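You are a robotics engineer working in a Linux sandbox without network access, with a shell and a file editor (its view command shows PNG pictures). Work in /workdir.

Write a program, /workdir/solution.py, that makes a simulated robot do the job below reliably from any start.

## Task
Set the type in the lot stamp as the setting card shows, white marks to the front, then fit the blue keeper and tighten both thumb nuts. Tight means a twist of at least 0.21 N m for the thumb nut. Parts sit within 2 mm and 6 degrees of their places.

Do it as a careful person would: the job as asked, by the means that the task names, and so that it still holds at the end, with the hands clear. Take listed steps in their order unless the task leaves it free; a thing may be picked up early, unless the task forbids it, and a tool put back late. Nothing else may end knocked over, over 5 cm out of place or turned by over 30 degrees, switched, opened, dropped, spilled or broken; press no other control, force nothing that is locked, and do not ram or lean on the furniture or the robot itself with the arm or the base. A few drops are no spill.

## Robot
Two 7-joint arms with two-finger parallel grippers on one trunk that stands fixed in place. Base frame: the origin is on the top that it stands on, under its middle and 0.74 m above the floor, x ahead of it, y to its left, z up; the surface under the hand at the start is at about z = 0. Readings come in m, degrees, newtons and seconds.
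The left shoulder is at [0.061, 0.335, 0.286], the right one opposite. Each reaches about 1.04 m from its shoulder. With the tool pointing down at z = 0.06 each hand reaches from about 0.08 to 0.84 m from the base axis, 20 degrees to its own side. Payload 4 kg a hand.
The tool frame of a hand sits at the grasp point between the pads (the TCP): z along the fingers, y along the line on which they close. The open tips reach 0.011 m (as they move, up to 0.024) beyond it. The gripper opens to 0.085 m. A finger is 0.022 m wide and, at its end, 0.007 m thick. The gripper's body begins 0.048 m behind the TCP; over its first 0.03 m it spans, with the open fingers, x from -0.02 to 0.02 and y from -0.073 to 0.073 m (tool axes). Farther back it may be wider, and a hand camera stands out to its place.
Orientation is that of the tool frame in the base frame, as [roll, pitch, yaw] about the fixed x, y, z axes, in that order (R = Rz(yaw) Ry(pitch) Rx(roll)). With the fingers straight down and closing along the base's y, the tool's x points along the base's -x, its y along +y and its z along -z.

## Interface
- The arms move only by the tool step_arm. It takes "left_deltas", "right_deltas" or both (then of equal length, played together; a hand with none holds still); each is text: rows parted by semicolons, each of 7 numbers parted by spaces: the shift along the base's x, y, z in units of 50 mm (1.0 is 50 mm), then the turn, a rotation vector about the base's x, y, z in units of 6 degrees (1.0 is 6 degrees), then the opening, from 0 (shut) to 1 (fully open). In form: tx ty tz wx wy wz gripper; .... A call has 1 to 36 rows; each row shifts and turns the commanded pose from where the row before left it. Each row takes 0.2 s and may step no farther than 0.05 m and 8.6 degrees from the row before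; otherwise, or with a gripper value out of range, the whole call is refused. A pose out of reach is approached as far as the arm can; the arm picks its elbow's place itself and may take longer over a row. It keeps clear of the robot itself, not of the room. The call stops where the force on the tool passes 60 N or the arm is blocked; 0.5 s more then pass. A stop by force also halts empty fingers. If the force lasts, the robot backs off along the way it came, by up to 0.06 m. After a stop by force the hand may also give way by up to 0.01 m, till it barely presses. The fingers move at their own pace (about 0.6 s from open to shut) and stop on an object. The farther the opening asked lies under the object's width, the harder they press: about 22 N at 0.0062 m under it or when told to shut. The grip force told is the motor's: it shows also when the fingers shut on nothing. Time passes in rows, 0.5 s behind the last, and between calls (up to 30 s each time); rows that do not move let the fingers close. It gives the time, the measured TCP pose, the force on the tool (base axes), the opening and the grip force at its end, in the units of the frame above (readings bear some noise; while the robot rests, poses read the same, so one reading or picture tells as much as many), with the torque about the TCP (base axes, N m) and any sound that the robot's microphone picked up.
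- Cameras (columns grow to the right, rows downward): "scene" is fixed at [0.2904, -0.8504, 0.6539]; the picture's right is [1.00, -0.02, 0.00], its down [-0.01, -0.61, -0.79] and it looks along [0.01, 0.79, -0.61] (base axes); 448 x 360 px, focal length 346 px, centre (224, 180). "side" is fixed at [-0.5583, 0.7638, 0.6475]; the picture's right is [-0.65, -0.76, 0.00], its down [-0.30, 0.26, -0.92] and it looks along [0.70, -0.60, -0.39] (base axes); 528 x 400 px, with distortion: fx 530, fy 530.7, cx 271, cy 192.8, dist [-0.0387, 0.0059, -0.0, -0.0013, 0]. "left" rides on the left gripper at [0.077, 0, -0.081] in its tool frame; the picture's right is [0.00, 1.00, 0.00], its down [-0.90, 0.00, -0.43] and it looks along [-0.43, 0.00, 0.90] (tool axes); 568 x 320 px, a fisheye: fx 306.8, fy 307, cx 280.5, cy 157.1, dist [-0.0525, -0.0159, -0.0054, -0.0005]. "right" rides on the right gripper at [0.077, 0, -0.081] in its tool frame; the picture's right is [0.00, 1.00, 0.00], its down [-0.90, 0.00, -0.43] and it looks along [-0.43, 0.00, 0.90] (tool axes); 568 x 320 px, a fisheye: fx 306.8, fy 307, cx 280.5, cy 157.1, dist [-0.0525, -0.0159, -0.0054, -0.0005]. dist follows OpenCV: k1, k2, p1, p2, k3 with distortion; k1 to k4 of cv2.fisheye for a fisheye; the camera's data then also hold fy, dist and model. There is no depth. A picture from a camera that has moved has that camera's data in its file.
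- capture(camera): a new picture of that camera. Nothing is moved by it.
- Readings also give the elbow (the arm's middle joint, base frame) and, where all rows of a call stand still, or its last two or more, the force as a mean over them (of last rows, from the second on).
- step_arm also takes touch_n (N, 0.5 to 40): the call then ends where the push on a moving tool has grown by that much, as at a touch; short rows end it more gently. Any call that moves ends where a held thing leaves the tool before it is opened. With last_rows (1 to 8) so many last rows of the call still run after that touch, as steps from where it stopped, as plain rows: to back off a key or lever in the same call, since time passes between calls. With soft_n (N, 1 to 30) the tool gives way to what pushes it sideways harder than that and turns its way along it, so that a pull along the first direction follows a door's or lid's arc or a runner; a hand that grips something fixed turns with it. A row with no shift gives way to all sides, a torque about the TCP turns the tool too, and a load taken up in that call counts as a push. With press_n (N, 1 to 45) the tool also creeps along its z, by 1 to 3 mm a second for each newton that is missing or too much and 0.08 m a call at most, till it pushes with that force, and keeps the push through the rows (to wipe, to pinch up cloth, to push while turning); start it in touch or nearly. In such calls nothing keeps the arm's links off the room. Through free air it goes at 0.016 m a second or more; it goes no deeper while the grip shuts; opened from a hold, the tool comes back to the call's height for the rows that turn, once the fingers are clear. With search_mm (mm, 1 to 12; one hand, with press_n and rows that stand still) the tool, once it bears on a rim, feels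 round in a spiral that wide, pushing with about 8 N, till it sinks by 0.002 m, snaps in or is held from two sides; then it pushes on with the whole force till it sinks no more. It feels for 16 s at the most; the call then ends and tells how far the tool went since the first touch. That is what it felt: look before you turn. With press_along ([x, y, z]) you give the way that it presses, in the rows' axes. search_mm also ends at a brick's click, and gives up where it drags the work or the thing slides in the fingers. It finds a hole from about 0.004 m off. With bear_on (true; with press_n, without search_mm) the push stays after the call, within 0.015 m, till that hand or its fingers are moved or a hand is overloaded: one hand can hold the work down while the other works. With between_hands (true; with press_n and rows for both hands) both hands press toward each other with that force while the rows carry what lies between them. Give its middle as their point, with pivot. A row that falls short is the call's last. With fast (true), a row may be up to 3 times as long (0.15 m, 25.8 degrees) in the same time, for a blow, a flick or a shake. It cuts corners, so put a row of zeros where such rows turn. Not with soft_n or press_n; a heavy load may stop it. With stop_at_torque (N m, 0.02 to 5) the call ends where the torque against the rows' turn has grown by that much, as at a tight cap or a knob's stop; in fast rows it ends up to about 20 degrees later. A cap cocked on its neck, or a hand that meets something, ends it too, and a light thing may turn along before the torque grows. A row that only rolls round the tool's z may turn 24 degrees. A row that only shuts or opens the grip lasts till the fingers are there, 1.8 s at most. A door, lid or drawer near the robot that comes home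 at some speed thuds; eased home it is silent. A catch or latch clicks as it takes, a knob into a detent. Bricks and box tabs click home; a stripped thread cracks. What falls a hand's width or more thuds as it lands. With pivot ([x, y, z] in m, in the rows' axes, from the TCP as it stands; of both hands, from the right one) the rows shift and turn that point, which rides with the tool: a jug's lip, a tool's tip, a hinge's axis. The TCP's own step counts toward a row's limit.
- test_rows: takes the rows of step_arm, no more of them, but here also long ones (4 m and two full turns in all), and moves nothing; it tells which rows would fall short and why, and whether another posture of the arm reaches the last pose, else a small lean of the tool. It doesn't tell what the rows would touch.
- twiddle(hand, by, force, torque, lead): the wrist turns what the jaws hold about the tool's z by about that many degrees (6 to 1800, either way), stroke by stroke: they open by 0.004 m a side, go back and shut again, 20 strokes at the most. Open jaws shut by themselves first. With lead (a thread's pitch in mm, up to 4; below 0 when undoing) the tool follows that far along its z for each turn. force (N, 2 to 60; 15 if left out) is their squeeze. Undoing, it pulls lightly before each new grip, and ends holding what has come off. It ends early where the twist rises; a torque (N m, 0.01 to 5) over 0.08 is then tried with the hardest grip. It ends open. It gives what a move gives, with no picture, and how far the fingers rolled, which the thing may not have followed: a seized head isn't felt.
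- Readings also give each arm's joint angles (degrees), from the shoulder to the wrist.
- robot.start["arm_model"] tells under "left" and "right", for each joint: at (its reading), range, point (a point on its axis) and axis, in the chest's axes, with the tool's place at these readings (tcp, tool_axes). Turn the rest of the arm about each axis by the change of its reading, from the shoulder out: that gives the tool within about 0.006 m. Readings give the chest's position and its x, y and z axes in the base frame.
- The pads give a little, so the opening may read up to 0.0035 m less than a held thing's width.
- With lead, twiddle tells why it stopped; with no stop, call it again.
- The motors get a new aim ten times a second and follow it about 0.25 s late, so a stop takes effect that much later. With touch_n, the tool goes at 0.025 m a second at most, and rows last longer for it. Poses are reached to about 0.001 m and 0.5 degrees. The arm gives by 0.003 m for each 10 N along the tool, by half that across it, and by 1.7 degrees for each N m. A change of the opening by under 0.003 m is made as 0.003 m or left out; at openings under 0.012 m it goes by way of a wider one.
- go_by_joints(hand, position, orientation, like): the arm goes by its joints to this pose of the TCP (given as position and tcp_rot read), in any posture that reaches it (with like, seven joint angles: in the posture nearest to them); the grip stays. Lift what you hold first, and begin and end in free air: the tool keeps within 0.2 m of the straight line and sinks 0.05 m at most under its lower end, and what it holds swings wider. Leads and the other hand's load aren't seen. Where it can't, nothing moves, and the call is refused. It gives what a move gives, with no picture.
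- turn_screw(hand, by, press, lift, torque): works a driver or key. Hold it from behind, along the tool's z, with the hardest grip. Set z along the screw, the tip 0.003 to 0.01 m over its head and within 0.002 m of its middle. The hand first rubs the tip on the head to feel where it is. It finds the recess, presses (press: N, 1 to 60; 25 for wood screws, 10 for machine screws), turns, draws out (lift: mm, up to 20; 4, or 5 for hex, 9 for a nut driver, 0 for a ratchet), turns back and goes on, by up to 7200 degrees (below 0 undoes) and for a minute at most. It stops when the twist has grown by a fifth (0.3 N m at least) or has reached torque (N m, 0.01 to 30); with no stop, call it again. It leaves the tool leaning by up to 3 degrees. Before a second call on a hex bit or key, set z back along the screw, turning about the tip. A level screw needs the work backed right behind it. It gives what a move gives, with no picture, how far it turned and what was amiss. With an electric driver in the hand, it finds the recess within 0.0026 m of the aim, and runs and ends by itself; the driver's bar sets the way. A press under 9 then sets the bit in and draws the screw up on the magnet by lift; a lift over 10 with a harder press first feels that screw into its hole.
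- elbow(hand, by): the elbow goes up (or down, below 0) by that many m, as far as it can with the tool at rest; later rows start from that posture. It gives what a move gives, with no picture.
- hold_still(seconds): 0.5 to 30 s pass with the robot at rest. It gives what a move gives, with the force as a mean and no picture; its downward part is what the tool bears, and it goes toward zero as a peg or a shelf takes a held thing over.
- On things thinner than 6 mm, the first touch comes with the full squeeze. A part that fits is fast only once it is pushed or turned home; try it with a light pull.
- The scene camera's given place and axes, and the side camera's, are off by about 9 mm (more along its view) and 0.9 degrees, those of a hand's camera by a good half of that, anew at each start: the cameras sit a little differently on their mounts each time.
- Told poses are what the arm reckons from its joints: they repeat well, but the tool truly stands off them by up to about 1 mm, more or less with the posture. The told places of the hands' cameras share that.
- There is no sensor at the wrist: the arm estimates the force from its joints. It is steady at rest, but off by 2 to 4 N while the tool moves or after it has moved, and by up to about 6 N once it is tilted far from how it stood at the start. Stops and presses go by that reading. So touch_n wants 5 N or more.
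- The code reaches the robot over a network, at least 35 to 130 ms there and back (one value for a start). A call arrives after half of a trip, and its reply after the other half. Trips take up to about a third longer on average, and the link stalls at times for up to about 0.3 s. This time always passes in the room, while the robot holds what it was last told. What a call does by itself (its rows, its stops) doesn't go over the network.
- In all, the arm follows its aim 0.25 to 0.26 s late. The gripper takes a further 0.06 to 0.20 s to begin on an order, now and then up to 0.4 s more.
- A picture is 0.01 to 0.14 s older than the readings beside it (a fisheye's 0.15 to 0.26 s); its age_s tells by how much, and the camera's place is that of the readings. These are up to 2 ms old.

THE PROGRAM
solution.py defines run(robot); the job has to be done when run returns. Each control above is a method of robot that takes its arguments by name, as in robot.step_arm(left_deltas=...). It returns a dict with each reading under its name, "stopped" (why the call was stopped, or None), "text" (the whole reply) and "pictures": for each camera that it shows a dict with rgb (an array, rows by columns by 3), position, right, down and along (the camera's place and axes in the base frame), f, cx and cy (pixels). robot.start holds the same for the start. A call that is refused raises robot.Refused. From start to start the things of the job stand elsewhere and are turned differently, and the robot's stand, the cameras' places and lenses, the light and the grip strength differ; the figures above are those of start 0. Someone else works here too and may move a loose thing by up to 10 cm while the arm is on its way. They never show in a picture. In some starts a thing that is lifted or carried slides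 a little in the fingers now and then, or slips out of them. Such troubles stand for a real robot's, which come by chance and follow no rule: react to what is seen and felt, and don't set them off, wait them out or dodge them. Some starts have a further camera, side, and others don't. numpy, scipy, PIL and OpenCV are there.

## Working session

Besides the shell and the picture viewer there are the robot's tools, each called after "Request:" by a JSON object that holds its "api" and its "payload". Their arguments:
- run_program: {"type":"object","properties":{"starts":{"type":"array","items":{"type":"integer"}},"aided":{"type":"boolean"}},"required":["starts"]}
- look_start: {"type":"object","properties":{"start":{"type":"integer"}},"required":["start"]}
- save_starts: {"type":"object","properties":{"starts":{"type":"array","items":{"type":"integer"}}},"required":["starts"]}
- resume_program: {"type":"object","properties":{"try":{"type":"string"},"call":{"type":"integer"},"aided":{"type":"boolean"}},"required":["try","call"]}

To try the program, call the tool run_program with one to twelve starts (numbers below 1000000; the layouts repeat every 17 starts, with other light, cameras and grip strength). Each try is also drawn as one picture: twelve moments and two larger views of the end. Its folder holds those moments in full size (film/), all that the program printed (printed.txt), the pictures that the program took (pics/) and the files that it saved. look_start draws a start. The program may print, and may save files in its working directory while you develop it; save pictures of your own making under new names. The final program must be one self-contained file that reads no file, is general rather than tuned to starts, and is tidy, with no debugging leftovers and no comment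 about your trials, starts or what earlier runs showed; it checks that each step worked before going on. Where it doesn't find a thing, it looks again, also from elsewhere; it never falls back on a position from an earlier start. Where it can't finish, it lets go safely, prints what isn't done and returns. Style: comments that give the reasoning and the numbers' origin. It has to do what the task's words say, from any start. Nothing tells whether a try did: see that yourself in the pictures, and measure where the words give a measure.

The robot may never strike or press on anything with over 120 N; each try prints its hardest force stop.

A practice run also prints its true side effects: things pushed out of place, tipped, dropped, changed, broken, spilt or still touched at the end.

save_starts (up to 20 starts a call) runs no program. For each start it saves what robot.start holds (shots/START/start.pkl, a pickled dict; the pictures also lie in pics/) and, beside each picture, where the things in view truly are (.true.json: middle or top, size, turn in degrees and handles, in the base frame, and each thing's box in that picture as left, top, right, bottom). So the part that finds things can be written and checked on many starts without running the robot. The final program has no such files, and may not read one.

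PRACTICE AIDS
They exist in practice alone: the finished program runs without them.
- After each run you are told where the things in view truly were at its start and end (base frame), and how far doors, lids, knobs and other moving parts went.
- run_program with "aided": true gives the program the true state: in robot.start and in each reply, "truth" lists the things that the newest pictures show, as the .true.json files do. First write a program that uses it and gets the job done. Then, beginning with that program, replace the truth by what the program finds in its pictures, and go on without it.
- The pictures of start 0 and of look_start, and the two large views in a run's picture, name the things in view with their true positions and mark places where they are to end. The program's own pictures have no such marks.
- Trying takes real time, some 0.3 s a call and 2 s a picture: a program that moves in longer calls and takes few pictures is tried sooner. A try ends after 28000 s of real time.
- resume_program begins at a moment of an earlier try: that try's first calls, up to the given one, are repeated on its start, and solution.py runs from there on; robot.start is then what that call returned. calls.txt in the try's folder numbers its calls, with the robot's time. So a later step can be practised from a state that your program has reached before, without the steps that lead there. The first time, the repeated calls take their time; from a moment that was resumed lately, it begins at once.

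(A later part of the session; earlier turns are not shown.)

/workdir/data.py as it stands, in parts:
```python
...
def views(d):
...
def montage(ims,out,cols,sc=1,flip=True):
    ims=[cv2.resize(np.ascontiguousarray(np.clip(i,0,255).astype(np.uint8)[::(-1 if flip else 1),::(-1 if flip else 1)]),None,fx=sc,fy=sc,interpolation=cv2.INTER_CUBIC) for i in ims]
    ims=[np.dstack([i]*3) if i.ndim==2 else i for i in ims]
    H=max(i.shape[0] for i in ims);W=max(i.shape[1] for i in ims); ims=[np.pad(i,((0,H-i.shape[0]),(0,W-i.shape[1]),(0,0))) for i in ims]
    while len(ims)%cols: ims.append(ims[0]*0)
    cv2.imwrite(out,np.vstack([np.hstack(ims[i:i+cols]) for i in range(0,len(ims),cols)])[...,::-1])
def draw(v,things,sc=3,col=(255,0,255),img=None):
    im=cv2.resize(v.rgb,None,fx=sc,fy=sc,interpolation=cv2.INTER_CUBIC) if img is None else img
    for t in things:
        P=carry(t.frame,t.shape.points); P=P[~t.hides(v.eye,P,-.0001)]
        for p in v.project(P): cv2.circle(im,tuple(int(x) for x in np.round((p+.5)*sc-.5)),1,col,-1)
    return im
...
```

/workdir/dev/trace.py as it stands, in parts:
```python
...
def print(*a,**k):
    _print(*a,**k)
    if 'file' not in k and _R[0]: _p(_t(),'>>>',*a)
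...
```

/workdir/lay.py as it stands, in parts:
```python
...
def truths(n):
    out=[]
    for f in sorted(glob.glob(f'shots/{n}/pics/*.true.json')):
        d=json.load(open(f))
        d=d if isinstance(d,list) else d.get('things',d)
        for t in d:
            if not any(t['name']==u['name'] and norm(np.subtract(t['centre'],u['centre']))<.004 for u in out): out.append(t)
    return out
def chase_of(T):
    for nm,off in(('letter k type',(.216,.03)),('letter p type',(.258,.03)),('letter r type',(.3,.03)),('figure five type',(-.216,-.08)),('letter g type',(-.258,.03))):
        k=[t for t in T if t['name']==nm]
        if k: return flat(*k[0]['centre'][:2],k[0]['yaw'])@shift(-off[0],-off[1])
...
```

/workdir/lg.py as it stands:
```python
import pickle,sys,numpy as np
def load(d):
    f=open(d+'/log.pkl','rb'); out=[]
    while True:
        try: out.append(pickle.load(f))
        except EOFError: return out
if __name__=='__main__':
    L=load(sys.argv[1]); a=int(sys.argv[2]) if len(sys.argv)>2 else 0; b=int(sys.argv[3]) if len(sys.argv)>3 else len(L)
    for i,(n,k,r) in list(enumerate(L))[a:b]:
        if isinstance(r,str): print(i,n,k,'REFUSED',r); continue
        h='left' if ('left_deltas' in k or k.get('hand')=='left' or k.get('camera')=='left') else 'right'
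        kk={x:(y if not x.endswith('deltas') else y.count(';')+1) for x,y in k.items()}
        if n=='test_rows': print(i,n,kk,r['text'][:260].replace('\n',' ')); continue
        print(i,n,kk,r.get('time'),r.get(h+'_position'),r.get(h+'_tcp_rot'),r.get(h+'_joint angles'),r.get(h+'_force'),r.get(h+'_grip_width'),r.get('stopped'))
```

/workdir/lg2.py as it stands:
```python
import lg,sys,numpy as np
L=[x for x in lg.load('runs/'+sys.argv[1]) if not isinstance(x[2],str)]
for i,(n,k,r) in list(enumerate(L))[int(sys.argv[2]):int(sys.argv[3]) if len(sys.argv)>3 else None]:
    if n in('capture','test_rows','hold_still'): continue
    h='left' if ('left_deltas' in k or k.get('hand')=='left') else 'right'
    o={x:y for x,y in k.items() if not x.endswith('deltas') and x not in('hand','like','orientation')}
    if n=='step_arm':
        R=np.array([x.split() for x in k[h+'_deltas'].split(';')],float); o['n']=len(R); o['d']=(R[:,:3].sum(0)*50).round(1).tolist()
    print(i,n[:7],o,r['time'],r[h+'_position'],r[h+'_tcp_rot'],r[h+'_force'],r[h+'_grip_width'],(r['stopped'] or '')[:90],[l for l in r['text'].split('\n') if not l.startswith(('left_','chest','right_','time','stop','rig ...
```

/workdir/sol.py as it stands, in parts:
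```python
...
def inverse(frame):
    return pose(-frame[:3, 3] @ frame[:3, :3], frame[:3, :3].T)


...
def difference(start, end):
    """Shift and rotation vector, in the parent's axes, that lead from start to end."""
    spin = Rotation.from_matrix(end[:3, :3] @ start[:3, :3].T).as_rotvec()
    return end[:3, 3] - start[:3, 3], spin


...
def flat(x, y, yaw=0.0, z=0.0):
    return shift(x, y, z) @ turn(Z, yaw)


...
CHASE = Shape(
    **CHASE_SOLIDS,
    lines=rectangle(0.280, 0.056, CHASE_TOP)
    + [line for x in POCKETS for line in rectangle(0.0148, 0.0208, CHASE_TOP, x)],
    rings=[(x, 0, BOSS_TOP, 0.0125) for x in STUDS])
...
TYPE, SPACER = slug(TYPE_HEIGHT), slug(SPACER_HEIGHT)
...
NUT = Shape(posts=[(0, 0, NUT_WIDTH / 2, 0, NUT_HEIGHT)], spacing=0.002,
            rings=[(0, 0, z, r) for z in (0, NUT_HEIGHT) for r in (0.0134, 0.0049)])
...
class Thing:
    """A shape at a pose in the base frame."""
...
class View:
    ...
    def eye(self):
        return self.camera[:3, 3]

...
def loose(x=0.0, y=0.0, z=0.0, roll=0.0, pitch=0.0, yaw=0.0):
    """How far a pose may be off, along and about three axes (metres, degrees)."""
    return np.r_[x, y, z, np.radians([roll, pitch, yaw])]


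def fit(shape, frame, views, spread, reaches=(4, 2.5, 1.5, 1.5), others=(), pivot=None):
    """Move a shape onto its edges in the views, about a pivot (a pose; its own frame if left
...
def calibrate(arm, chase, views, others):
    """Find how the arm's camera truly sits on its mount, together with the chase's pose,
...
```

```bash
cd /workdir; cat runs/029_start7/trace.txt | cut -c1-170; grep -n "pocket 10" -A30 runs/029_start5/trace.txt | head -60 | cut -c1-190; grep -n "the keeper" -A40 runs/029_start6/trace.txt | head -60 | cut -c1-190
```

```text
   4.3 #5 find_chase (array([ 0.384, -0.028]), -90)
  11.4 #11 look_down [-0.    0.12  0.  ]
  18.6 #17 look_down [-0.25 -0.08  0.  ]
  22.7 #21 look_down [-0.  -0.2  0. ]
  27.2 #25 look_down [ 0.3  -0.08  0.  ]
  51.1 #38 calibrate right n=7 sup 0.82 [ 0.5 -6.7  3. ]
  67.1 #47 find_keeper (-32.4 -170.7 0.1|-169.5 0.0)
  93.7 #71 scores [0.85 0.73 0.82 0.78 0.87 0.87 0.89 0.88 0.79 0.88] margins [0.21 0.07 0.07 0.17 0.2  0.21 0.24 0.2  0.18 0.08]
 119.3 #82 recognise NUT n=2 0.54 (256.9 -17.3 0.1|92.8 0.0)
 126.0 #86 recognise SPACER n=3 0.20 (267.8 -25.6 7.1|-169.7 90.0)
 133.3 #90 recognise SPACER n=4 0.19 (256.5 -39.2 7.1|122.8 90.0)
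 152.8 #99 recognise NUT n=2 0.54 (217.5 -78.9 0.1|91.6 0.0)
 159.7 #103 recognise NUT n=3 0.39 (216.9 -95.6 0.1|89.9 0.0)
 167.0 #107 recognise SPACER n=4 0.17 (200.2 -72.3 7.1|-65.1 90.0)
 183.2 #115 recognise NUT n=2 0.24 (272.7 -144.2 14.1|-90.8 90.0)
 198.3 #120 recognise SPACER n=3 0.18 (261.2 -151.5 34.1|99.7 180.0)
 206.1 #124 recognise NUT n=4 0.24 (255.6 -156.2 14.1|-148.2 90.0)
 219.5 #132 recognise SPACER n=2 0.32 (146.1 -103.6 0.1|82.5 0.0)
 232.2 #137 recognise SPACER n=3 0.17 (143.8 -110.5 0.1|119.8 0.0)
 239.4 #141 recognise NUT n=4 0.20 (137.1 -99.8 14.1|30.4 90.0)
 250.2 #145 look_down [0.35 0.12 0.  ]
 258.4 #151 look_down [-0.35  0.12  0.  ]
 276.8 #161 recognise SPACER n=2 0.33 (145.0 -104.3 0.1|94.6 0.0)
 289.6 #166 recognise SPACER n=3 0.20 (143.7 -113.9 0.1|103.6 0.0)
 296.9 #170 recognise NUT n=4 0.21 (142.0 -102.6 14.1|-59.7 90.0)
 308.3 #174 look_down [ 0.4  -0.25  0.  ]
 325.6 #182 call right go_by_joints  
 341.8 #194 look_down [-0.4  -0.25  0.  ]
 360.6 #203 recognise SPACER n=2 0.28 (160.0 -101.8 34.1|102.4 180.0)
 368.2 #208 recognise NUT n=3 0.39 (198.2 -95.0 3.0|-5.3 2.7)
 375.6 #212 recognise NUT n=4 0.27 (199.7 -98.9 14.1|-176.6 90.0)
 389.3 #220 recognise NUT n=2 0.56 (257.1 -17.0 0.1|87.1 0.0)
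 402.2 #225 recognise NUT n=3 0.43 (256.7 -34.1 0.1|95.0 0.0)
 409.5 #229 recognise SPACER n=4 0.17 (232.7 -34.0 7.1|24.9 90.0)
 417.9 #233 look_down [0.   0.12 0.  ]
 433.4 #241 look_down [-0.25 -0.08  0.  ]
 437.4 #245 look_down [ 0.  -0.2  0. ]
 441.9 #249 look_down [ 0.3  -0.08  0.  ]
 451.9 #252 call right go_by_joints  
 470.8 #261 recognise SPACER n=2 0.46 (262.6 -157.4 0.1|131.1 0.0)
 494.5 #265 call right go_by_joints  
 499.1 #269 recognise SPACER n=3 0.34 (262.7 -157.4 0.1|131.4 0.0)
 506.3 #273 recognise NUT n=4 0.22 (244.0 -157.3 14.1|120.9 90.0)
 525.7 #282 recognise NUT n=2 0.54 (217.6 -78.7 0.1|92.2 0.0)
 532.5 #286 recognise NUT n=3 0.43 (216.8 -96.4 0.1|98.2 0.0)
 539.9 #290 recognise SPACER n=4 0.18 (215.3 -102.3 7.1|113.1 90.0)
 548.0 #294 look_down [0.35 0.12 0.  ]
 554.4 #300 look_down [-0.35  0.12  0.  ]
 559.0 #304 look_down [ 0.4  -0.25  0.  ]
 577.4 #311 call right go_by_joints  
 587.8 #322 look_down [-0.4  -0.25  0.  ]
 587.8 #322 survey TROUBLE cannot find the spacers and the thumb nuts
 587.8 #322 >>> Stopped, because cannot find the spacers and the thumb nuts. Not done: pocket 1, pocket 2, pocket 3, pocket 4, pocket 5, pocket 6, pocket 7, pocket 8, poc
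 589.5 #323 free_hand 
 591.1 #324 free_hand 
19: 198.3 #114 next_move == pocket 10 spacer left 0/0 
20- 232.1 #130 calibrate left n=3 sup 0.96 [ 4.8 -2.5 -5.4]
21- 232.1 #130 next_move == pocket 12 piece of type right 0/0 
22- 232.1 #130 next_move == the left thumb nut thumb nut right 0/0 
23- 232.1 #130 next_move == pocket 1 piece of type left 8/8 
24- 238.0 #134 confirm True (-384.1 -79.2 8.0|-0.7 0.0) sup 0.79 like 0.77
25- 243.2 #138 confirm True (-383.9 -79.2 8.0|-0.7 0.0) sup 0.91 like 0.72
26- 253.9 #145 sight (-93.8 -0.6 85.7|0.5 0.5) hold (-1.3 -0.3 -40.5|-0.0 -7.3 -0.1) sup 0.94 0.78 like 0.72 chase (374.2, -129.8, -90.55)
27- 256.9 #148 sight (-92.8 -0.4 37.2|0.2 0.2) hold (-1.1 -0.4 -40.5|-0.0 -7.3 -0.0) sup 0.90 0.72 like 0.79 chase (374.3, -129.5, -90.58)
28- 260.5 #149 insert (-93.2 0.0 20.6|0.2 0.1) F [0.8, -1.7, 2.2]
29- 264.5 #153 confirm True (-93.5 0.2 20.0|-0.1 0.0) sup 0.79 like 0.77
30- 264.5 #153 next_move == pocket 2 piece of type left 16/16 
31- 271.1 #159 confirm True (214.8 33.8 8.0|0.7 0.0) sup 0.63 like 0.82
32- 276.2 #163 confirm True (216.1 33.2 8.0|1.5 0.0) sup 0.50 like 0.82
33- 286.6 #170 sight (-75.4 -1.1 84.1|-0.2 0.1) hold (-9.2 -0.4 -40.1|0.0 16.2 -0.1) sup 0.92 0.71 like 0.71 chase (375.0, -129.7, -90.52)
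34- 289.7 #173 sight (-76.3 -0.0 36.8|-0.2 0.1) hold (-9.5 -0.6 -40.1|0.0 16.2 -0.1) sup 0.93 0.67 like 0.77 chase (374.7, -129.5, -90.55)
35- 292.9 #174 insert (-76.3 -0.5 19.8|-0.2 0.0) F [0.4, -0.6, 2.2]
36- 297.0 #178 confirm True (-76.0 0.0 20.0|0.0 0.0) sup 0.76 like 0.72
37- 297.0 #178 next_move == pocket 3 piece of type right 8/8 
38- 307.9 #184 confirm True (299.1 33.2 8.0|1.4 0.0) sup 0.70 like 0.76
39- 313.1 #188 confirm True (298.9 33.2 8.0|1.7 0.0) sup 0.75 like 0.72
40- 324.4 #195 sight (-60.6 0.2 84.8|-0.2 0.3) hold (-7.8 -0.2 -39.1|-0.0 8.3 0.1) sup 0.95 0.85 like 0.75 chase (374.8, -129.4, -90.0)
41- 327.4 #198 sight (-58.3 0.1 36.4|-0.3 0.4) hold (-7.7 -0.3 -39.1|-0.0 8.2 0.0) sup 0.95 0.88 like 0.82 chase (374.5, -129.0, -89.97)
42- 330.7 #199 insert (-59.3 -0.2 20.1|-0.3 0.2) F [-1.2, 0.3, 1.0]
43- 334.7 #203 confirm True (-59.3 0.4 20.0|-0.0 0.0) sup 0.83 like 0.78
44- 334.7 #203 next_move == pocket 4 piece of type right 0/0 
45- 341.4 #209 confirm True (-257.6 30.5 8.0|1.7 0.0) sup 0.77 like 0.83
46- 346.5 #213 confirm True (-257.6 30.1 8.0|0.3 0.0) sup 0.73 like 0.89
47- 356.4 #220 sight (-43.4 -0.5 85.8|0.1 0.1) hold (-3.2 -0.2 -39.2|0.0 0.1 0.0) sup 0.98 0.80 like 0.74 chase (374.7, -129.2, -89.94)
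48- 359.3 #223 sight (-42.1 0.2 36.8|0.1 0.4) hold (-3.3 -0.3 -39.2|0.0 0.4 0.0) sup 0.95 0.68 like 0.88 chase (374.8, -128.9, -89.96)
49- 362.5 #224 insert (-42.7 -0.4 20.3|0.1 0.1) F [-1.1, -0.6, 1.4]
--
86: 522.1 #343 next_move == pocket 10 spacer left 0/0 
87- 535.1 #357 call left elbow  
88- 546.7 #365 call left go_by_joints  
89- 546.7 #370 take TROUBLE the left arm finds no way to [ 0.217 -0.312  0.125]
90: 546.7 #370 >>> Trying again for pocket 10: the left arm finds no way to [ 0.217 -0.312  0.125].
91- 548.8 #371 free_hand 
92- 556.0 #375 confirm True (184.3 -160.4 0.0|124.7 0.0) sup 0.66 like 1.00
93: 556.0 #375 next_move == pocket 10 spacer left 0/0 
94- 565.4 #379 take TROUBLE the left arm did not arrive: it fell short
95: 565.4 #379 >>> Trying again for pocket 10: the left arm did not arrive: it fell short.
96- 567.0 #381 free_hand 
97- 574.2 #387 confirm True (183.9 -160.0 0.0|125.3 0.0) sup 0.61 like 1.00
98: 574.2 #387 next_move == pocket 10 spacer left 0/0 
99- 581.5 #391 confirm True (185.1 -161.0 0.0|121.7 0.0) sup 0.93 like 1.00
100- 586.8 #395 confirm True (185.6 -161.7 0.0|122.3 0.0) sup 0.90 like 1.00
101- 598.3 #402 sight (56.8 -1.1 85.1|1.2 0.8) hold (-3.8 -0.4 -38.3|-0.0 0.5 0.0) sup 0.96 0.82 like 1.00 chase (376.5, -130.0, -90.7)
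102- 601.2 #405 sight (60.1 0.7 36.6|-0.5 0.0) hold (-3.7 -0.5 -38.3|0.0 0.6 -0.2) sup 0.88 0.82 like 1.00 chase (375.6, -129.4, -90.56)
103- 604.6 #406 insert (59.9 -0.3 20.0|-0.0 0.0) F [0.8, -0.2, 4.4]
104- 608.6 #410 confirm True (60.0 0.3 20.0|-0.0 0.0) sup 0.95 like 1.00
105- 608.6 #410 next_move == pocket 11 piece of type left 0/0 
106- 614.1 #414 confirm True (-383.6 25.6 8.0|-0.4 0.0) sup 0.82 like 0.83
107- 619.3 #418 confirm True (-383.8 25.7 8.0|-0.2 0.0) sup 0.86 like 0.90
108- 631.7 #425 sight (75.5 -0.3 85.4|-0.1 0.4) hold (-3.3 -0.6 -39.0|0.0 0.3 0.1) sup 0.96 0.88 like 0.80 chase (376.2, -129.7, -90.62)
109- 634.7 #428 sight (76.1 0.4 36.5|-0.3 0.1) hold (-3.4 -0.5 -39.0|0.0 0.4 0.0) sup 0.82 0.68 like 0.90 chase (376.0, -129.5, -90.56)
110- 637.9 #429 insert (76.4 -0.4 20.1|-0.2 0.1) F [-1.9, 1.5, 2.4]
111- 641.9 #433 confirm True (76.6 0.3 20.0|-0.1 0.0) sup 0.88 like 0.88
112- 641.9 #433 next_move == pocket 12 piece of type right 0/0 
113- 657.1 #439 confirm True (257.2 31.7 8.0|0.9 0.0) sup 0.81 like 0.79
105: 588.9 #414 next_move == the keeper keeper left 0/0 
106- 594.0 #418 confirm True (-2.2 -129.0 0.0|-157.2 0.0) sup 0.88 like 1.00
107- 598.4 #422 confirm True (-2.4 -128.6 0.0|-157.2 0.0) sup 0.77 like 1.00
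108- 610.5 #429 sight (-0.5 -0.2 102.2|-1.1 0.4) hold (-0.3 -0.6 -22.6|-0.0 0.2 -0.6) sup 0.81 like 1.00 chase (374.7, -80.2, -90.94)
109- 613.1 #432 sight (0.4 0.1 70.3|-0.1 0.1) hold (-0.3 -0.8 -22.6|-0.0 0.3 -0.6) sup 0.75 like 1.00 chase (374.7, -80.2, -90.94)
110- 617.2 #433 insert (-0.2 -0.6 46.4|-0.1 0.0) F [-2.9, 0.5, -3.4]
111- 621.1 #437 confirm True (-0.0 0.1 46.0|-0.1 0.0) sup 1.00 like 1.00
112- 621.1 #437 next_move == the left thumb nut thumb nut left 0/0 
113- 627.0 #441 confirm True (277.2 -155.4 0.0|89.0 0.0) sup 0.89 like 1.00
114- 631.4 #445 confirm True (278.0 -155.9 0.0|88.8 0.0) sup 1.00 like 1.00
115- 643.0 #452 sight (-122.3 -1.2 93.2|0.1 0.7) hold (-0.5 -0.7 -31.7|0.0 -0.4 0.0) sup 0.47 1.00 like 1.00 chase (375.7, -80.1, -91.02)
116- 645.4 #455 sight (-121.8 0.1 69.7|0.1 0.2) hold (-0.4 -0.7 -31.7|0.0 -0.5 0.0) sup 1.00 like 1.00 chase (375.7, -80.1, -91.02)
117- 653.5 #457 wiggle 0.0014 (-121.3 0.4 65.5|-0.3 0.3)
118- 656.1 #461 sight (-122.0 -0.7 69.9|0.2 0.4) hold (-0.6 -0.6 -31.7|-0.0 -0.7 0.0) sup 1.00 like 1.00 chase (375.7, -80.1, -91.02)
119- 664.3 #463 wiggle 0.0028 (-121.8 -2.1 64.1|-0.4 0.1)
120- 664.3 #463 insert TROUBLE the thumb nut does not go into its place
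121- 664.3 #463 >>> Trying again for the left thumb nut: the thumb nut does not go into its place.
122- 676.3 #471 stand 
123- 678.1 #472 free_hand 
124- 680.9 #476 confirm True (-120.5 -99.1 0.0|-2.7 0.0) sup 1.00 like 1.00
125- 680.9 #476 next_move == the left thumb nut thumb nut left 0/0 
126- 683.8 #480 confirm True (-120.8 -99.1 0.0|-2.7 0.0) sup 1.00 like 1.00
127- 687.9 #484 confirm True (-121.0 -99.4 0.0|-5.2 0.0) sup 1.00 like 1.00
128- 696.2 #491 sight (-121.0 -0.6 94.3|-0.2 0.1) hold (0.5 -0.6 -30.9|-0.0 -0.2 0.0) sup 0.49 0.98 like 1.00 chase (375.8, -79.3, -90.99)
129- 698.6 #494 sight (-122.0 -0.3 69.9|-0.2 0.3) hold (0.6 -0.7 -30.9|-0.0 -0.4 -0.0) sup 1.00 like 1.00 chase (375.8, -79.3, -90.99)
130- 706.6 #496 wiggle 0.0014 (-121.2 1.0 65.8|-0.1 0.2)
131- 709.3 #500 sight (-123.2 -0.7 70.0|0.4 0.1) hold (0.2 -0.7 -30.9|-0.0 -0.4 -0.0) sup 0.76 like 1.00 chase (375.8, -79.3, -90.99)
132- 717.3 #502 wiggle 0.0028 (-120.7 0.4 65.7|0.2 0.1)
133- 717.3 #502 insert TROUBLE the thumb nut does not go into its place
134- 717.3 #502 >>> Trying again for the left thumb nut: the thumb nut does not go into its place.
135- 730.5 #510 stand 
136- 732.4 #511 free_hand 
137- 735.6 #515 confirm True (-120.8 -99.7 0.0|-1.3 0.0) sup 1.00 like 1.00
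138- 735.6 #515 next_move == the left thumb nut thumb nut left 0/0 
139- 738.5 #519 confirm True (-120.8 -99.7 0.0|-1.4 0.0) sup 1.00 like 1.00
140- 742.7 #523 confirm True (-120.8 -100.0 0.0|-4.1 0.0) sup 1.00 like 1.00
141- 751.0 #530 sight (-121.7 -0.5 93.9|-0.2 0.2) hold (0.5 -0.7 -31.2|0.0 -0.1 -0.0) sup 0.48 1.00 like 1.00 chase (375.9, -79.3, -90.93)
142- 753.3 #533 sight (-122.0 -0.7 69.6|-0.2 0.4) hold (0.6 -0.7 -31.2|0.0 -0.4 -0.0) sup 1.00 like 1.00 chase (375.9, -79.3, -90.93)
143- 761.3 #535 wiggle 0.0014 (-121.2 1.5 66.1|0.0 0.3)
144- 764.0 #539 sight (-122.0 -0.2 69.9|0.0 0.5) hold (0.3 -0.6 -31.2|0.0 -0.6 -0.0) sup 1.00 like 1.00 chase (375.9, -79.3, -90.93)
145- 772.2 #541 wiggle 0.0028 (-119.1 2.9 65.8|0.2 0.5)
```

View /workdir/runs/029_start8/film.png

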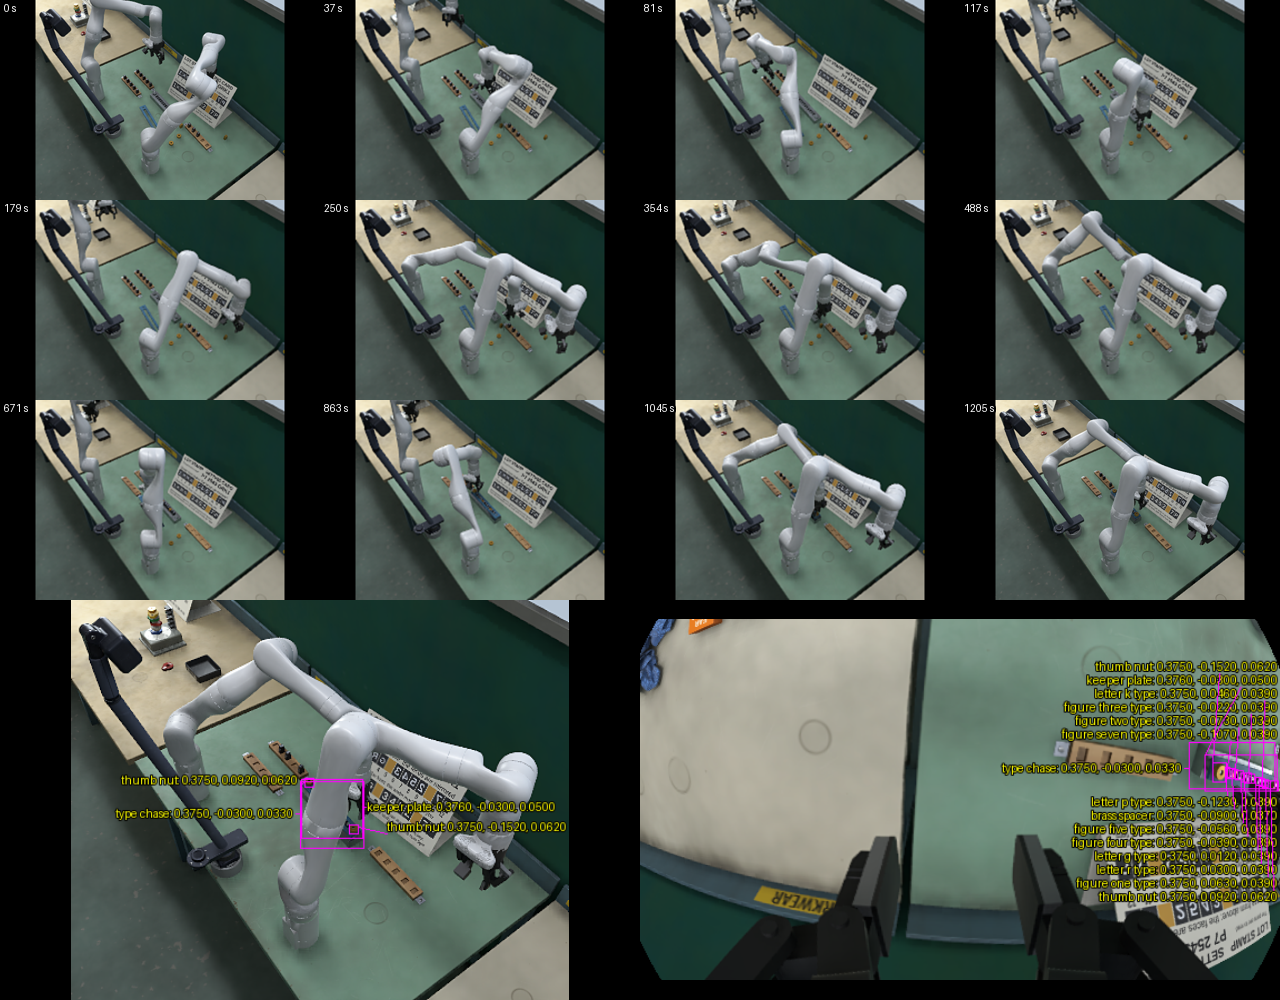

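```bash
cd /workdir && cat > t8.py <<'E'
from data import *
import sys
room,V=views('runs/029_start7'); T=lay.truths(7); C=lay.chase_of(T)
a=room.arms[1]
W=[v for v in V if v.arm is a and 5<v.call<40]
print([v.call for v in W])
F,sup=calibrate(a,C,W,[]); print(sup,(inverse(C)@F)[:3,3]*1000,a.mount_error[:3,3]*1000,np.degrees(difference(np.eye(4),a.mount_error)[1]))
ch=Thing(CHASE,F)
nut=[Thing(NUT,flat(.341,-.286)),Thing(NUT,flat(.279,-.247)),Thing(SPACER,flat(.218,-.293,-141)),Thing(SPACER,flat(.257,-.175,-28))]
ims=[draw(v,[ch]+nut,1) for v in W]+[draw(v,[ch]+nut,1) for v in V if 71<v.call<100]
montage(ims,'m.png',3,.85)
for v in W: print(v.call,fit(CHASE,F,[v],loose(.003,.003,yaw=1))[1])
E
python3 t8.py; python3 lg2.py 029_start7 70 92 | cut -c1-200
```

```text
[11, 17, 21, 25, 29, 33, 38]
0.9194865810968494 [-1.48460819 -0.31832966  0.04389566] [8.88578577 0.70229073 5.69324875] [-0.17168332 -0.08255127 -0.31696735]
11 0.7854609929078015
17 0.8586956521739131
21 0.9196428571428571
25 0.9063745019920318
29 0.9810526315789474
33 0.9467889908256881
38 1.0
73 step_ar {'n': 36, 'd': [-55.8, -447.4, -10.9]} 103.1 [0.3474, -0.1864, 0.1403] [-179.9, 0.2, -38.5] [-0.5, 0.1, 0.4] 0.0852  
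74 step_ar {'n': 10, 'd': [-13.2, -105.4, -2.5]} 105.7 [0.3349, -0.2915, 0.1382] [179.7, -0.1, -89.8] [1.8, 1.9, -3.1] 0.0852  
75 step_ar {'n': 1, 'd': [-1.8, 1.6, -0.4]} 106.4 [0.3337, -0.2895, 0.1384] [179.7, -0.1, -89.8] [2.3, 2.0, -2.5] 0.0852  
79 step_ar {'n': 36, 'd': [2.6, -3.2, -0.1]} 115.5 [0.3368, -0.2931, 0.1386] [-179.9, 0.1, 128.6] [-0.2, -0.3, -1.1] 0.0852  
80 step_ar {'n': 10, 'd': [0.4, -0.8, -0.2]} 118.1 [0.3377, -0.2934, 0.1385] [-179.6, -0.1, -179.7] [-0.4, 1.7, -0.5] 0.0852  
84 step_ar {'n': 19, 'd': [-5.3, -3.8, -0.9]} 124.8 [0.3319, -0.2973, 0.1369] [179.8, -0.1, 90.0] [0.0, 0.9, -0.2] 0.0852  
88 step_ar {'n': 19, 'd': [-3.1, 3.8, 0.4]} 132.0 [0.3288, -0.2923, 0.1381] [-180.0, 0.1, 0.3] [0.1, 0.8, -2.7] 0.0852  
```

View /workdir/m.png

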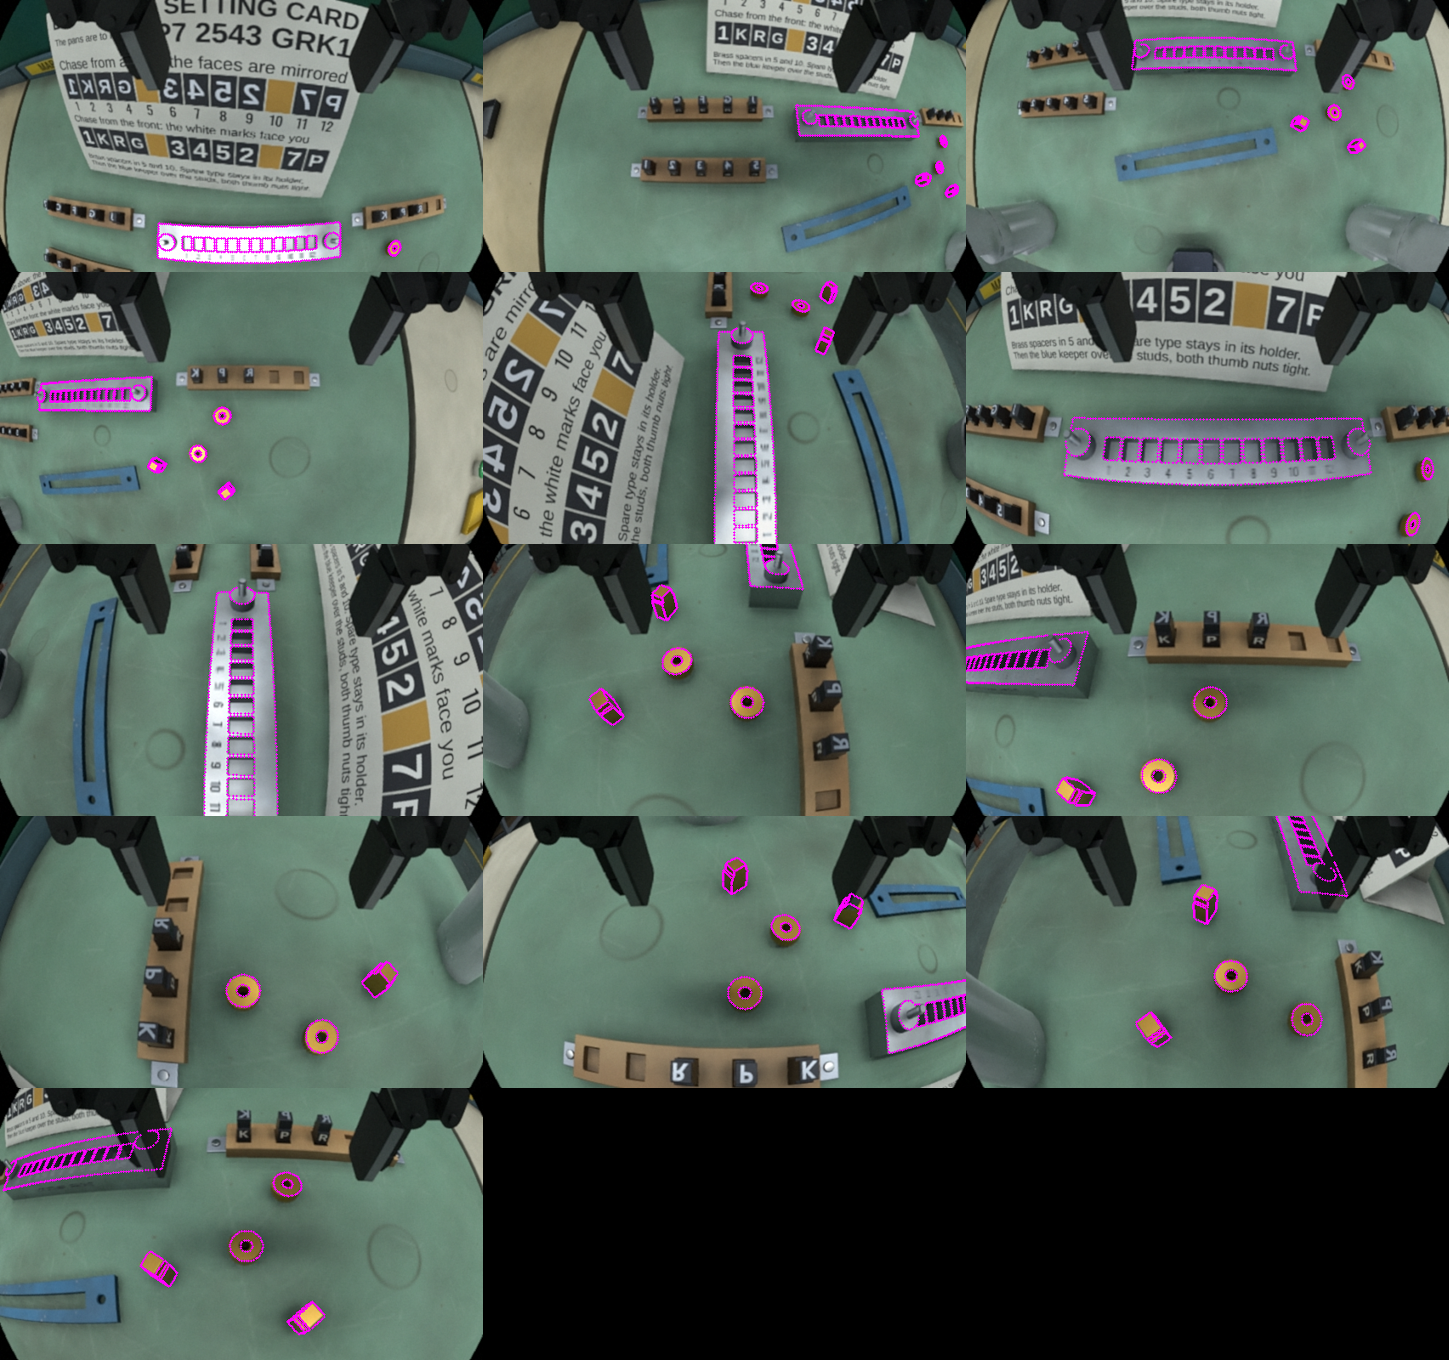

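```bash
cd /workdir && grep -n "calibrate\|locate" runs/029_start*/trace.txt | cut -c1-170; grep -n "the keeper" -A60 runs/029_start5/trace.txt | cut -c1-170;  grep -n "the keeper" -A60 runs/029_start8/trace.txt | cut -c1-170; python3 lg2.py 029_start6 452 464 | cut -c1-220
```

```text
runs/029_start5/trace.txt:8:  83.5 #47 calibrate right n=7 sup 0.92 [-0.2  5.4  2. ]
runs/029_start5/trace.txt:20: 232.1 #130 calibrate left n=3 sup 0.96 [ 4.8 -2.5 -5.4]
runs/029_start5/trace.txt:119: 693.8 #463 locate_chase sup 0.92 0.92 0.93 0.93 (375.1, -129.3, -89.89)
runs/029_start5/trace.txt:121: 697.3 #467 locate_chase sup 0.90 0.90 0.90 0.90 (375.6, -129.5, -89.77)
runs/029_start6/trace.txt:6:  48.0 #36 calibrate right n=7 sup 0.94 [-0.6  2.2 11.3]
runs/029_start6/trace.txt:16: 199.8 #120 calibrate left n=3 sup 0.96 [-2.2  3.3 -4.1]
runs/029_start6/trace.txt:101: 581.7 #406 locate_chase sup 0.84 0.84 0.84 0.84 (374.8, -80.1, -90.99)
runs/029_start6/trace.txt:103: 585.2 #410 locate_chase sup 0.85 0.85 0.85 0.85 (374.7, -80.2, -90.94)
runs/029_start7/trace.txt:6:  51.1 #38 calibrate right n=7 sup 0.82 [ 0.5 -6.7  3. ]
runs/029_start8/trace.txt:6:  50.9 #37 calibrate right n=7 sup 0.94 [-0.7  3.3  6. ]
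runs/029_start8/trace.txt:16: 211.0 #122 calibrate left n=3 sup 0.98 [ 2.  -4.5 -1.6]
runs/029_start8/trace.txt:104: 648.3 #418 locate_chase sup 0.88 0.88 0.89 0.88 (376.6, -30.1, -90.01)
runs/029_start8/trace.txt:106: 651.9 #422 locate_chase sup 0.87 0.88 0.87 0.88 (376.3, -30.1, -89.96)
123: 701.2 #471 next_move == the keeper keeper right 0/0 
124- 706.6 #475 confirm True (-39.4 -112.6 0.0|-167.6 0.0) sup 0.85 like 1.00
125- 711.2 #479 confirm True (-39.4 -112.8 0.0|-167.5 0.0) sup 0.95 like 1.00
126- 724.9 #486 sight (-0.9 0.2 102.6|-0.2 0.1) hold (-0.2 -0.2 -23.3|0.0 -0.2 -0.0) sup 0.75 like 1.00 chase (375.6, -129.5, -89.77)
127- 727.7 #489 sight (-0.2 0.5 70.5|-0.1 0.1) hold (-0.3 -0.3 -23.3|0.0 -0.3 -0.0) sup 0.78 like 1.00 chase (375.6, -129.5, -89.77)
128- 732.0 #490 insert (-0.2 -1.0 46.4|-0.1 0.1) F [-1.3, -0.1, -4.7]
129- 736.0 #494 confirm True (-0.0 -0.1 46.0|-0.1 0.0) sup 0.98 like 1.00
130- 736.0 #494 next_move == the left thumb nut thumb nut right 0/0 
131- 742.3 #498 confirm True (314.2 -56.6 0.0|89.6 0.0) sup 1.00 like 1.00
132- 746.8 #502 confirm True (314.3 -57.7 0.0|89.6 0.0) sup 0.81 like 1.00
133- 759.1 #509 sight (-124.2 0.6 93.2|0.2 0.1) hold (-1.8 -0.2 -31.5|0.0 -0.2 0.0) sup 0.93 1.00 like 1.00 chase (374.6, -129.6, -89.97)
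134- 761.6 #512 sight (-122.3 0.7 70.0|0.2 0.2) hold (-1.7 -0.3 -31.5|0.0 -0.3 0.0) sup 1.00 like 1.00 chase (374.6, -129.6, -89.97)
135- 764.0 #513 insert (-123.4 -0.4 61.4|0.2 0.1) F [0.0, 1.5, 0.6]
136- 823.1 #514 call right twiddle (900, 0.3, 800.0, [0.3742, -0.0074, 0.0898]) 
137- 824.3 #516 confirm True (-122.7 -0.2 59.9|0.2 0.1) sup 0.51 like 1.00
138- 897.1 #518 call right twiddle (900, 0.3, 900.0, [0.3741, -0.007, 0.0875]) 
139- 898.3 #520 confirm True (-122.3 -0.2 56.3|0.2 0.1) sup 0.67 like 1.00
140- 951.0 #522 call right twiddle (np.float64(891.0943762953169), 0.3, 476.0, [0.3744, -0.0078, 0.0865]) the twist at the wrist rose to the torque asked for
141- 952.2 #524 confirm True (-122.4 -0.3 54.8|0.2 0.1) sup 0.89 like 1.00
142- 963.7 #525 call right twiddle (45, 0.35, 1.0, [0.3744, -0.0077, 0.0865]) the twist at the wrist rose to the torque asked for
143- 964.9 #527 confirm True (-122.5 -0.4 54.4|0.2 0.1) sup 0.89 like 1.00
144- 976.4 #528 call right twiddle (45, 0.35, 1.0, [0.3743, -0.0075, 0.0863]) the twist at the wrist rose to the torque asked for
145- 977.6 #530 confirm True (-122.7 -0.2 54.0|0.2 0.1) sup 0.91 like 1.00
146- 977.6 #530 tighten 
147- 980.4 #533 confirm True (-122.6 -0.1 54.0|-0.0 0.0) sup 0.96 like 1.00
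148- 980.4 #533 next_move == the right thumb nut thumb nut left 0/0 
149- 995.6 #539 confirm True (170.3 -61.2 0.0|92.1 0.0) sup 0.77 like 1.00
150- 999.9 #543 confirm True (170.0 -61.3 0.0|92.1 0.0) sup 0.63 like 1.00
151-1010.5 #550 sight (120.6 -1.5 94.1|0.1 0.2) hold (-1.4 -0.4 -31.3|-0.0 0.0 0.0) sup 0.84 0.95 like 1.00 chase (375.0, -129.9, -89.88)
152-1013.1 #553 sight (122.3 -0.1 70.2|0.1 0.2) hold (-1.4 -0.4 -31.3|-0.0 -0.1 0.0) sup 1.00 like 1.00 chase (375.0, -129.9, -89.88)
153-1015.6 #554 insert (121.8 -0.5 61.4|0.1 0.2) F [-0.8, 0.0, 7.8]
154-1076.6 #555 call left twiddle (900, 0.3, 870.0, [0.3758, -0.2519, 0.0905]) 
155-1077.8 #557 confirm True (121.8 -0.4 60.2|0.1 0.2) sup 0.81 like 1.00
156-1150.6 #559 call left twiddle (900, 0.3, 900.0, [0.3749, -0.2521, 0.0871]) 
157-1151.8 #561 confirm True (121.8 -0.4 56.5|0.1 0.2) sup 0.86 like 1.00
158-1202.7 #563 call left twiddle (900, 0.3, 399.0, [0.3754, -0.2518, 0.0865]) the twist at the wrist rose to the torque asked for
159-1204.0 #565 confirm True (121.8 -0.5 54.0|0.1 0.2) sup 0.95 like 1.00
160-1215.7 #566 call left twiddle (45, 0.35, 1.0, [0.3755, -0.2519, 0.0863]) the twist at the wrist rose to the torque asked for
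161-1216.9 #568 confirm True (121.6 -0.4 53.6|0.1 0.2) sup 0.96 like 1.00
162-1230.4 #569 call left twiddle (45, 0.35, 28.0, [0.3755, -0.2519, 0.0863]) the twist at the wrist rose to the torque asked for
163-1231.6 #571 confirm True (121.5 -0.4 53.8|0.1 0.2) sup 0.98 like 1.00
164-1231.6 #571 tighten 
165-1234.4 #574 confirm True (121.8 0.1 54.0|-0.0 0.0) sup 0.93 like 1.00
166:1234.4 #574 >>> The stamp is set, the keeper is on and both nuts are tight.
167-1236.1 #575 free_hand 
168-1237.7 #576 free_hand 
108: 655.8 #426 next_move == the keeper keeper right 0/0 
109- 661.8 #430 confirm True (35.1 -135.5 0.0|171.7 0.0) sup 0.85 like 1.00
110- 666.5 #434 confirm True (35.0 -135.9 0.0|171.7 0.0) sup 0.89 like 1.00
111- 679.6 #441 sight (-0.0 -0.0 102.1|0.4 0.1) hold (-0.2 0.2 -23.3|0.0 0.0 0.1) sup 0.71 like 1.00 chase (376.3, -30.1, -89.96)
112- 682.4 #444 sight (-0.3 -0.2 70.6|-0.1 0.1) hold (-0.2 0.2 -23.3|0.0 -0.0 0.1) sup 0.73 like 1.00 chase (376.3, -30.1, -89.96)
113- 686.6 #445 insert (-0.0 0.2 46.4|-0.1 0.1) F [0.6, -0.6, -4.0]
114- 690.7 #449 confirm True (0.0 0.3 46.0|-0.1 0.0) sup 1.00 like 1.00
115- 690.7 #449 next_move == the left thumb nut thumb nut right 0/0 
116- 693.2 #450 call right elbow  
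117- 702.6 #453 call right go_by_joints  
118- 707.4 #457 confirm True (232.1 -64.1 0.0|93.7 0.0) sup 0.89 like 1.00
119- 711.8 #461 confirm True (232.1 -64.9 0.0|93.7 0.0) sup 0.86 like 1.00
120- 723.3 #468 sight (-123.0 -0.0 93.3|0.0 0.3) hold (-2.0 0.3 -32.5|-0.0 -0.2 -0.0) sup 0.93 1.00 like 1.00 chase (376.2, -28.9, -90.03)
121- 725.9 #471 sight (-121.8 -0.4 69.9|0.0 0.4) hold (-2.0 0.3 -32.5|-0.0 -0.3 -0.0) sup 1.00 like 1.00 chase (376.2, -28.9, -90.03)
122- 728.3 #472 insert (-121.8 -0.2 61.9|0.0 0.2) F [0.5, -0.4, 0.4]
123- 789.3 #473 call right twiddle (900, 0.3, 780.0, [0.3755, 0.0918, 0.094]) 
124- 790.6 #475 confirm True (-121.3 0.1 59.3|0.0 0.2) sup 0.56 like 1.00
125- 863.1 #477 call right twiddle (900, 0.3, 900.0, [0.3759, 0.0921, 0.0878]) 
126- 864.3 #479 confirm True (-121.0 0.2 56.2|0.0 0.2) sup 0.65 like 1.00
127- 917.7 #481 call right twiddle (np.float64(868.8304197969201), 0.3, 501.0, [0.375, 0.0923, 0.0855]) the twist at the wrist rose to the torque asked for
128- 918.9 #483 confirm True (-121.2 0.1 54.5|0.0 0.2) sup 0.95 like 1.00
129- 930.3 #484 call right twiddle (45, 0.35, 1.0, [0.3755, 0.0926, 0.0855]) the twist at the wrist rose to the torque asked for
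130- 931.5 #486 confirm True (-121.4 -0.1 54.2|0.0 0.2) sup 1.00 like 1.00
131- 943.3 #487 call right twiddle (45, 0.35, 1.0, [0.3755, 0.0927, 0.0853]) the twist at the wrist rose to the torque asked for
132- 944.5 #489 confirm True (-121.5 -0.4 53.7|0.0 0.2) sup 1.00 like 1.00
133- 944.5 #489 tighten 
134- 947.5 #492 confirm True (-121.4 -0.1 54.0|-0.0 0.0) sup 0.98 like 1.00
135- 947.5 #492 next_move == the right thumb nut thumb nut left 0/0 
136- 962.6 #498 confirm True (247.3 -133.9 0.0|94.0 0.0) sup 0.91 like 1.00
137- 967.0 #502 confirm True (247.6 -134.3 0.0|94.0 0.0) sup 0.89 like 1.00
138- 977.8 #509 sight (118.8 1.7 94.4|-0.4 0.2) hold (-2.0 0.1 -31.3|0.0 -0.2 -0.0) sup 0.88 0.98 like 1.00 chase (374.5, -30.3, -89.6)
139- 980.4 #512 sight (121.7 0.3 70.2|0.1 0.4) hold (-2.0 0.1 -31.3|0.0 -0.3 -0.0) sup 1.00 like 1.00 chase (374.5, -30.3, -89.6)
140- 982.6 #513 insert (121.3 -0.1 61.4|0.1 0.3) F [-1.9, 2.5, 6.8]
141-1044.5 #514 call left twiddle (900, 0.3, 880.0, [0.3752, -0.1526, 0.0905]) 
142-1045.8 #516 confirm True (121.4 -0.1 59.6|0.1 0.3) sup 0.88 like 1.00
143-1118.1 #518 call left twiddle (900, 0.3, 900.0, [0.3751, -0.1523, 0.0882]) 
144-1119.3 #520 confirm True (121.4 -0.1 56.6|0.1 0.3) sup 0.79 like 1.00
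145-1169.3 #522 call left twiddle (900, 0.3, 373.0, [0.3753, -0.1527, 0.0865]) the twist at the wrist rose to the torque asked for
146-1170.5 #524 confirm True (121.5 0.2 53.5|0.1 0.3) sup 0.98 like 1.00
147-1182.0 #525 call left twiddle (45, 0.35, 1.0, [0.3751, -0.1529, 0.0864]) the twist at the wrist rose to the torque asked for
148-1183.2 #527 confirm True (121.5 0.2 53.6|0.1 0.3) sup 0.89 like 1.00
149-1197.9 #528 call left twiddle (45, 0.35, 45.0, [0.3751, -0.1525, 0.0862]) 
150-1199.1 #530 confirm True (121.8 0.3 53.4|0.1 0.3) sup 0.84 like 1.00
151-1199.1 #530 tighten 
152-1201.9 #533 confirm True (121.6 -0.2 54.0|0.0 0.0) sup 0.65 like 1.00
153:1201.9 #533 >>> The stamp is set, the keeper is on and both nuts are tight.
154-1203.6 #534 free_hand 
155-1205.2 #535 free_hand 
453 step_ar {'n': 3, 'd': [1.6, -0.7, -23.4]} 644.2 [0.3783, 0.0409, 0.1011] [-180.0, 0.3, -90.9] [-0.5, 0.5, 0.3] 0.0276  
456 step_ar {'touch_n': 10.0, 'n': 7, 'd': [0.1, 0.0, -12.9]} 647.4 [0.3789, 0.0414, 0.0974] [-180.0, 0.3, -90.9] [-0.4, -1.3, 0.2] 0.0276 stopped in row 7 (left hand): the force on the tool changed by as much as was ask
457 step_ar {'press_n': 8, 'press_along': [0, 0, -1], 'n': 28, 'd': [-0.0, -0.0, 0.0]} 653.5 [0.379, 0.0406, 0.0972] [179.9, 0.3, -91.3] [-1.5, 1.6, 7.6] 0.0276  
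458 step_ar {'n': 1, 'd': [-0.4, 0.2, 4.4]} 654.3 [0.3788, 0.0409, 0.099] [-180.0, 0.8, -91.2] [-3.4, 0.7, 1.6] 0.0276  
459 step_ar {'n': 1, 'd': [-0.2, 0.3, 2.7]} 655.0 [0.3777, 0.0412, 0.1016] [179.9, 0.3, -90.7] [-2.9, 0.8, 0.5] 0.0276  
462 step_ar {'touch_n': 10.0, 'n': 8, 'd': [0.3, -0.3, -13.0]} 658.2 [0.3786, 0.0407, 0.0973] [179.9, 0.8, -90.8] [-1.0, 0.8, 1.7] 0.0276 stopped in row 7 (left hand): the force on the tool changed by as much as was aske
463 step_ar {'press_n': 8, 'press_along': [0, 0, -1], 'n': 28, 'd': [-0.0, -0.0, 0.0]} 664.3 [0.3764, 0.0407, 0.0958] [179.9, 0.7, -91.4] [-4.2, -0.4, 5.6] 0.0276  
```

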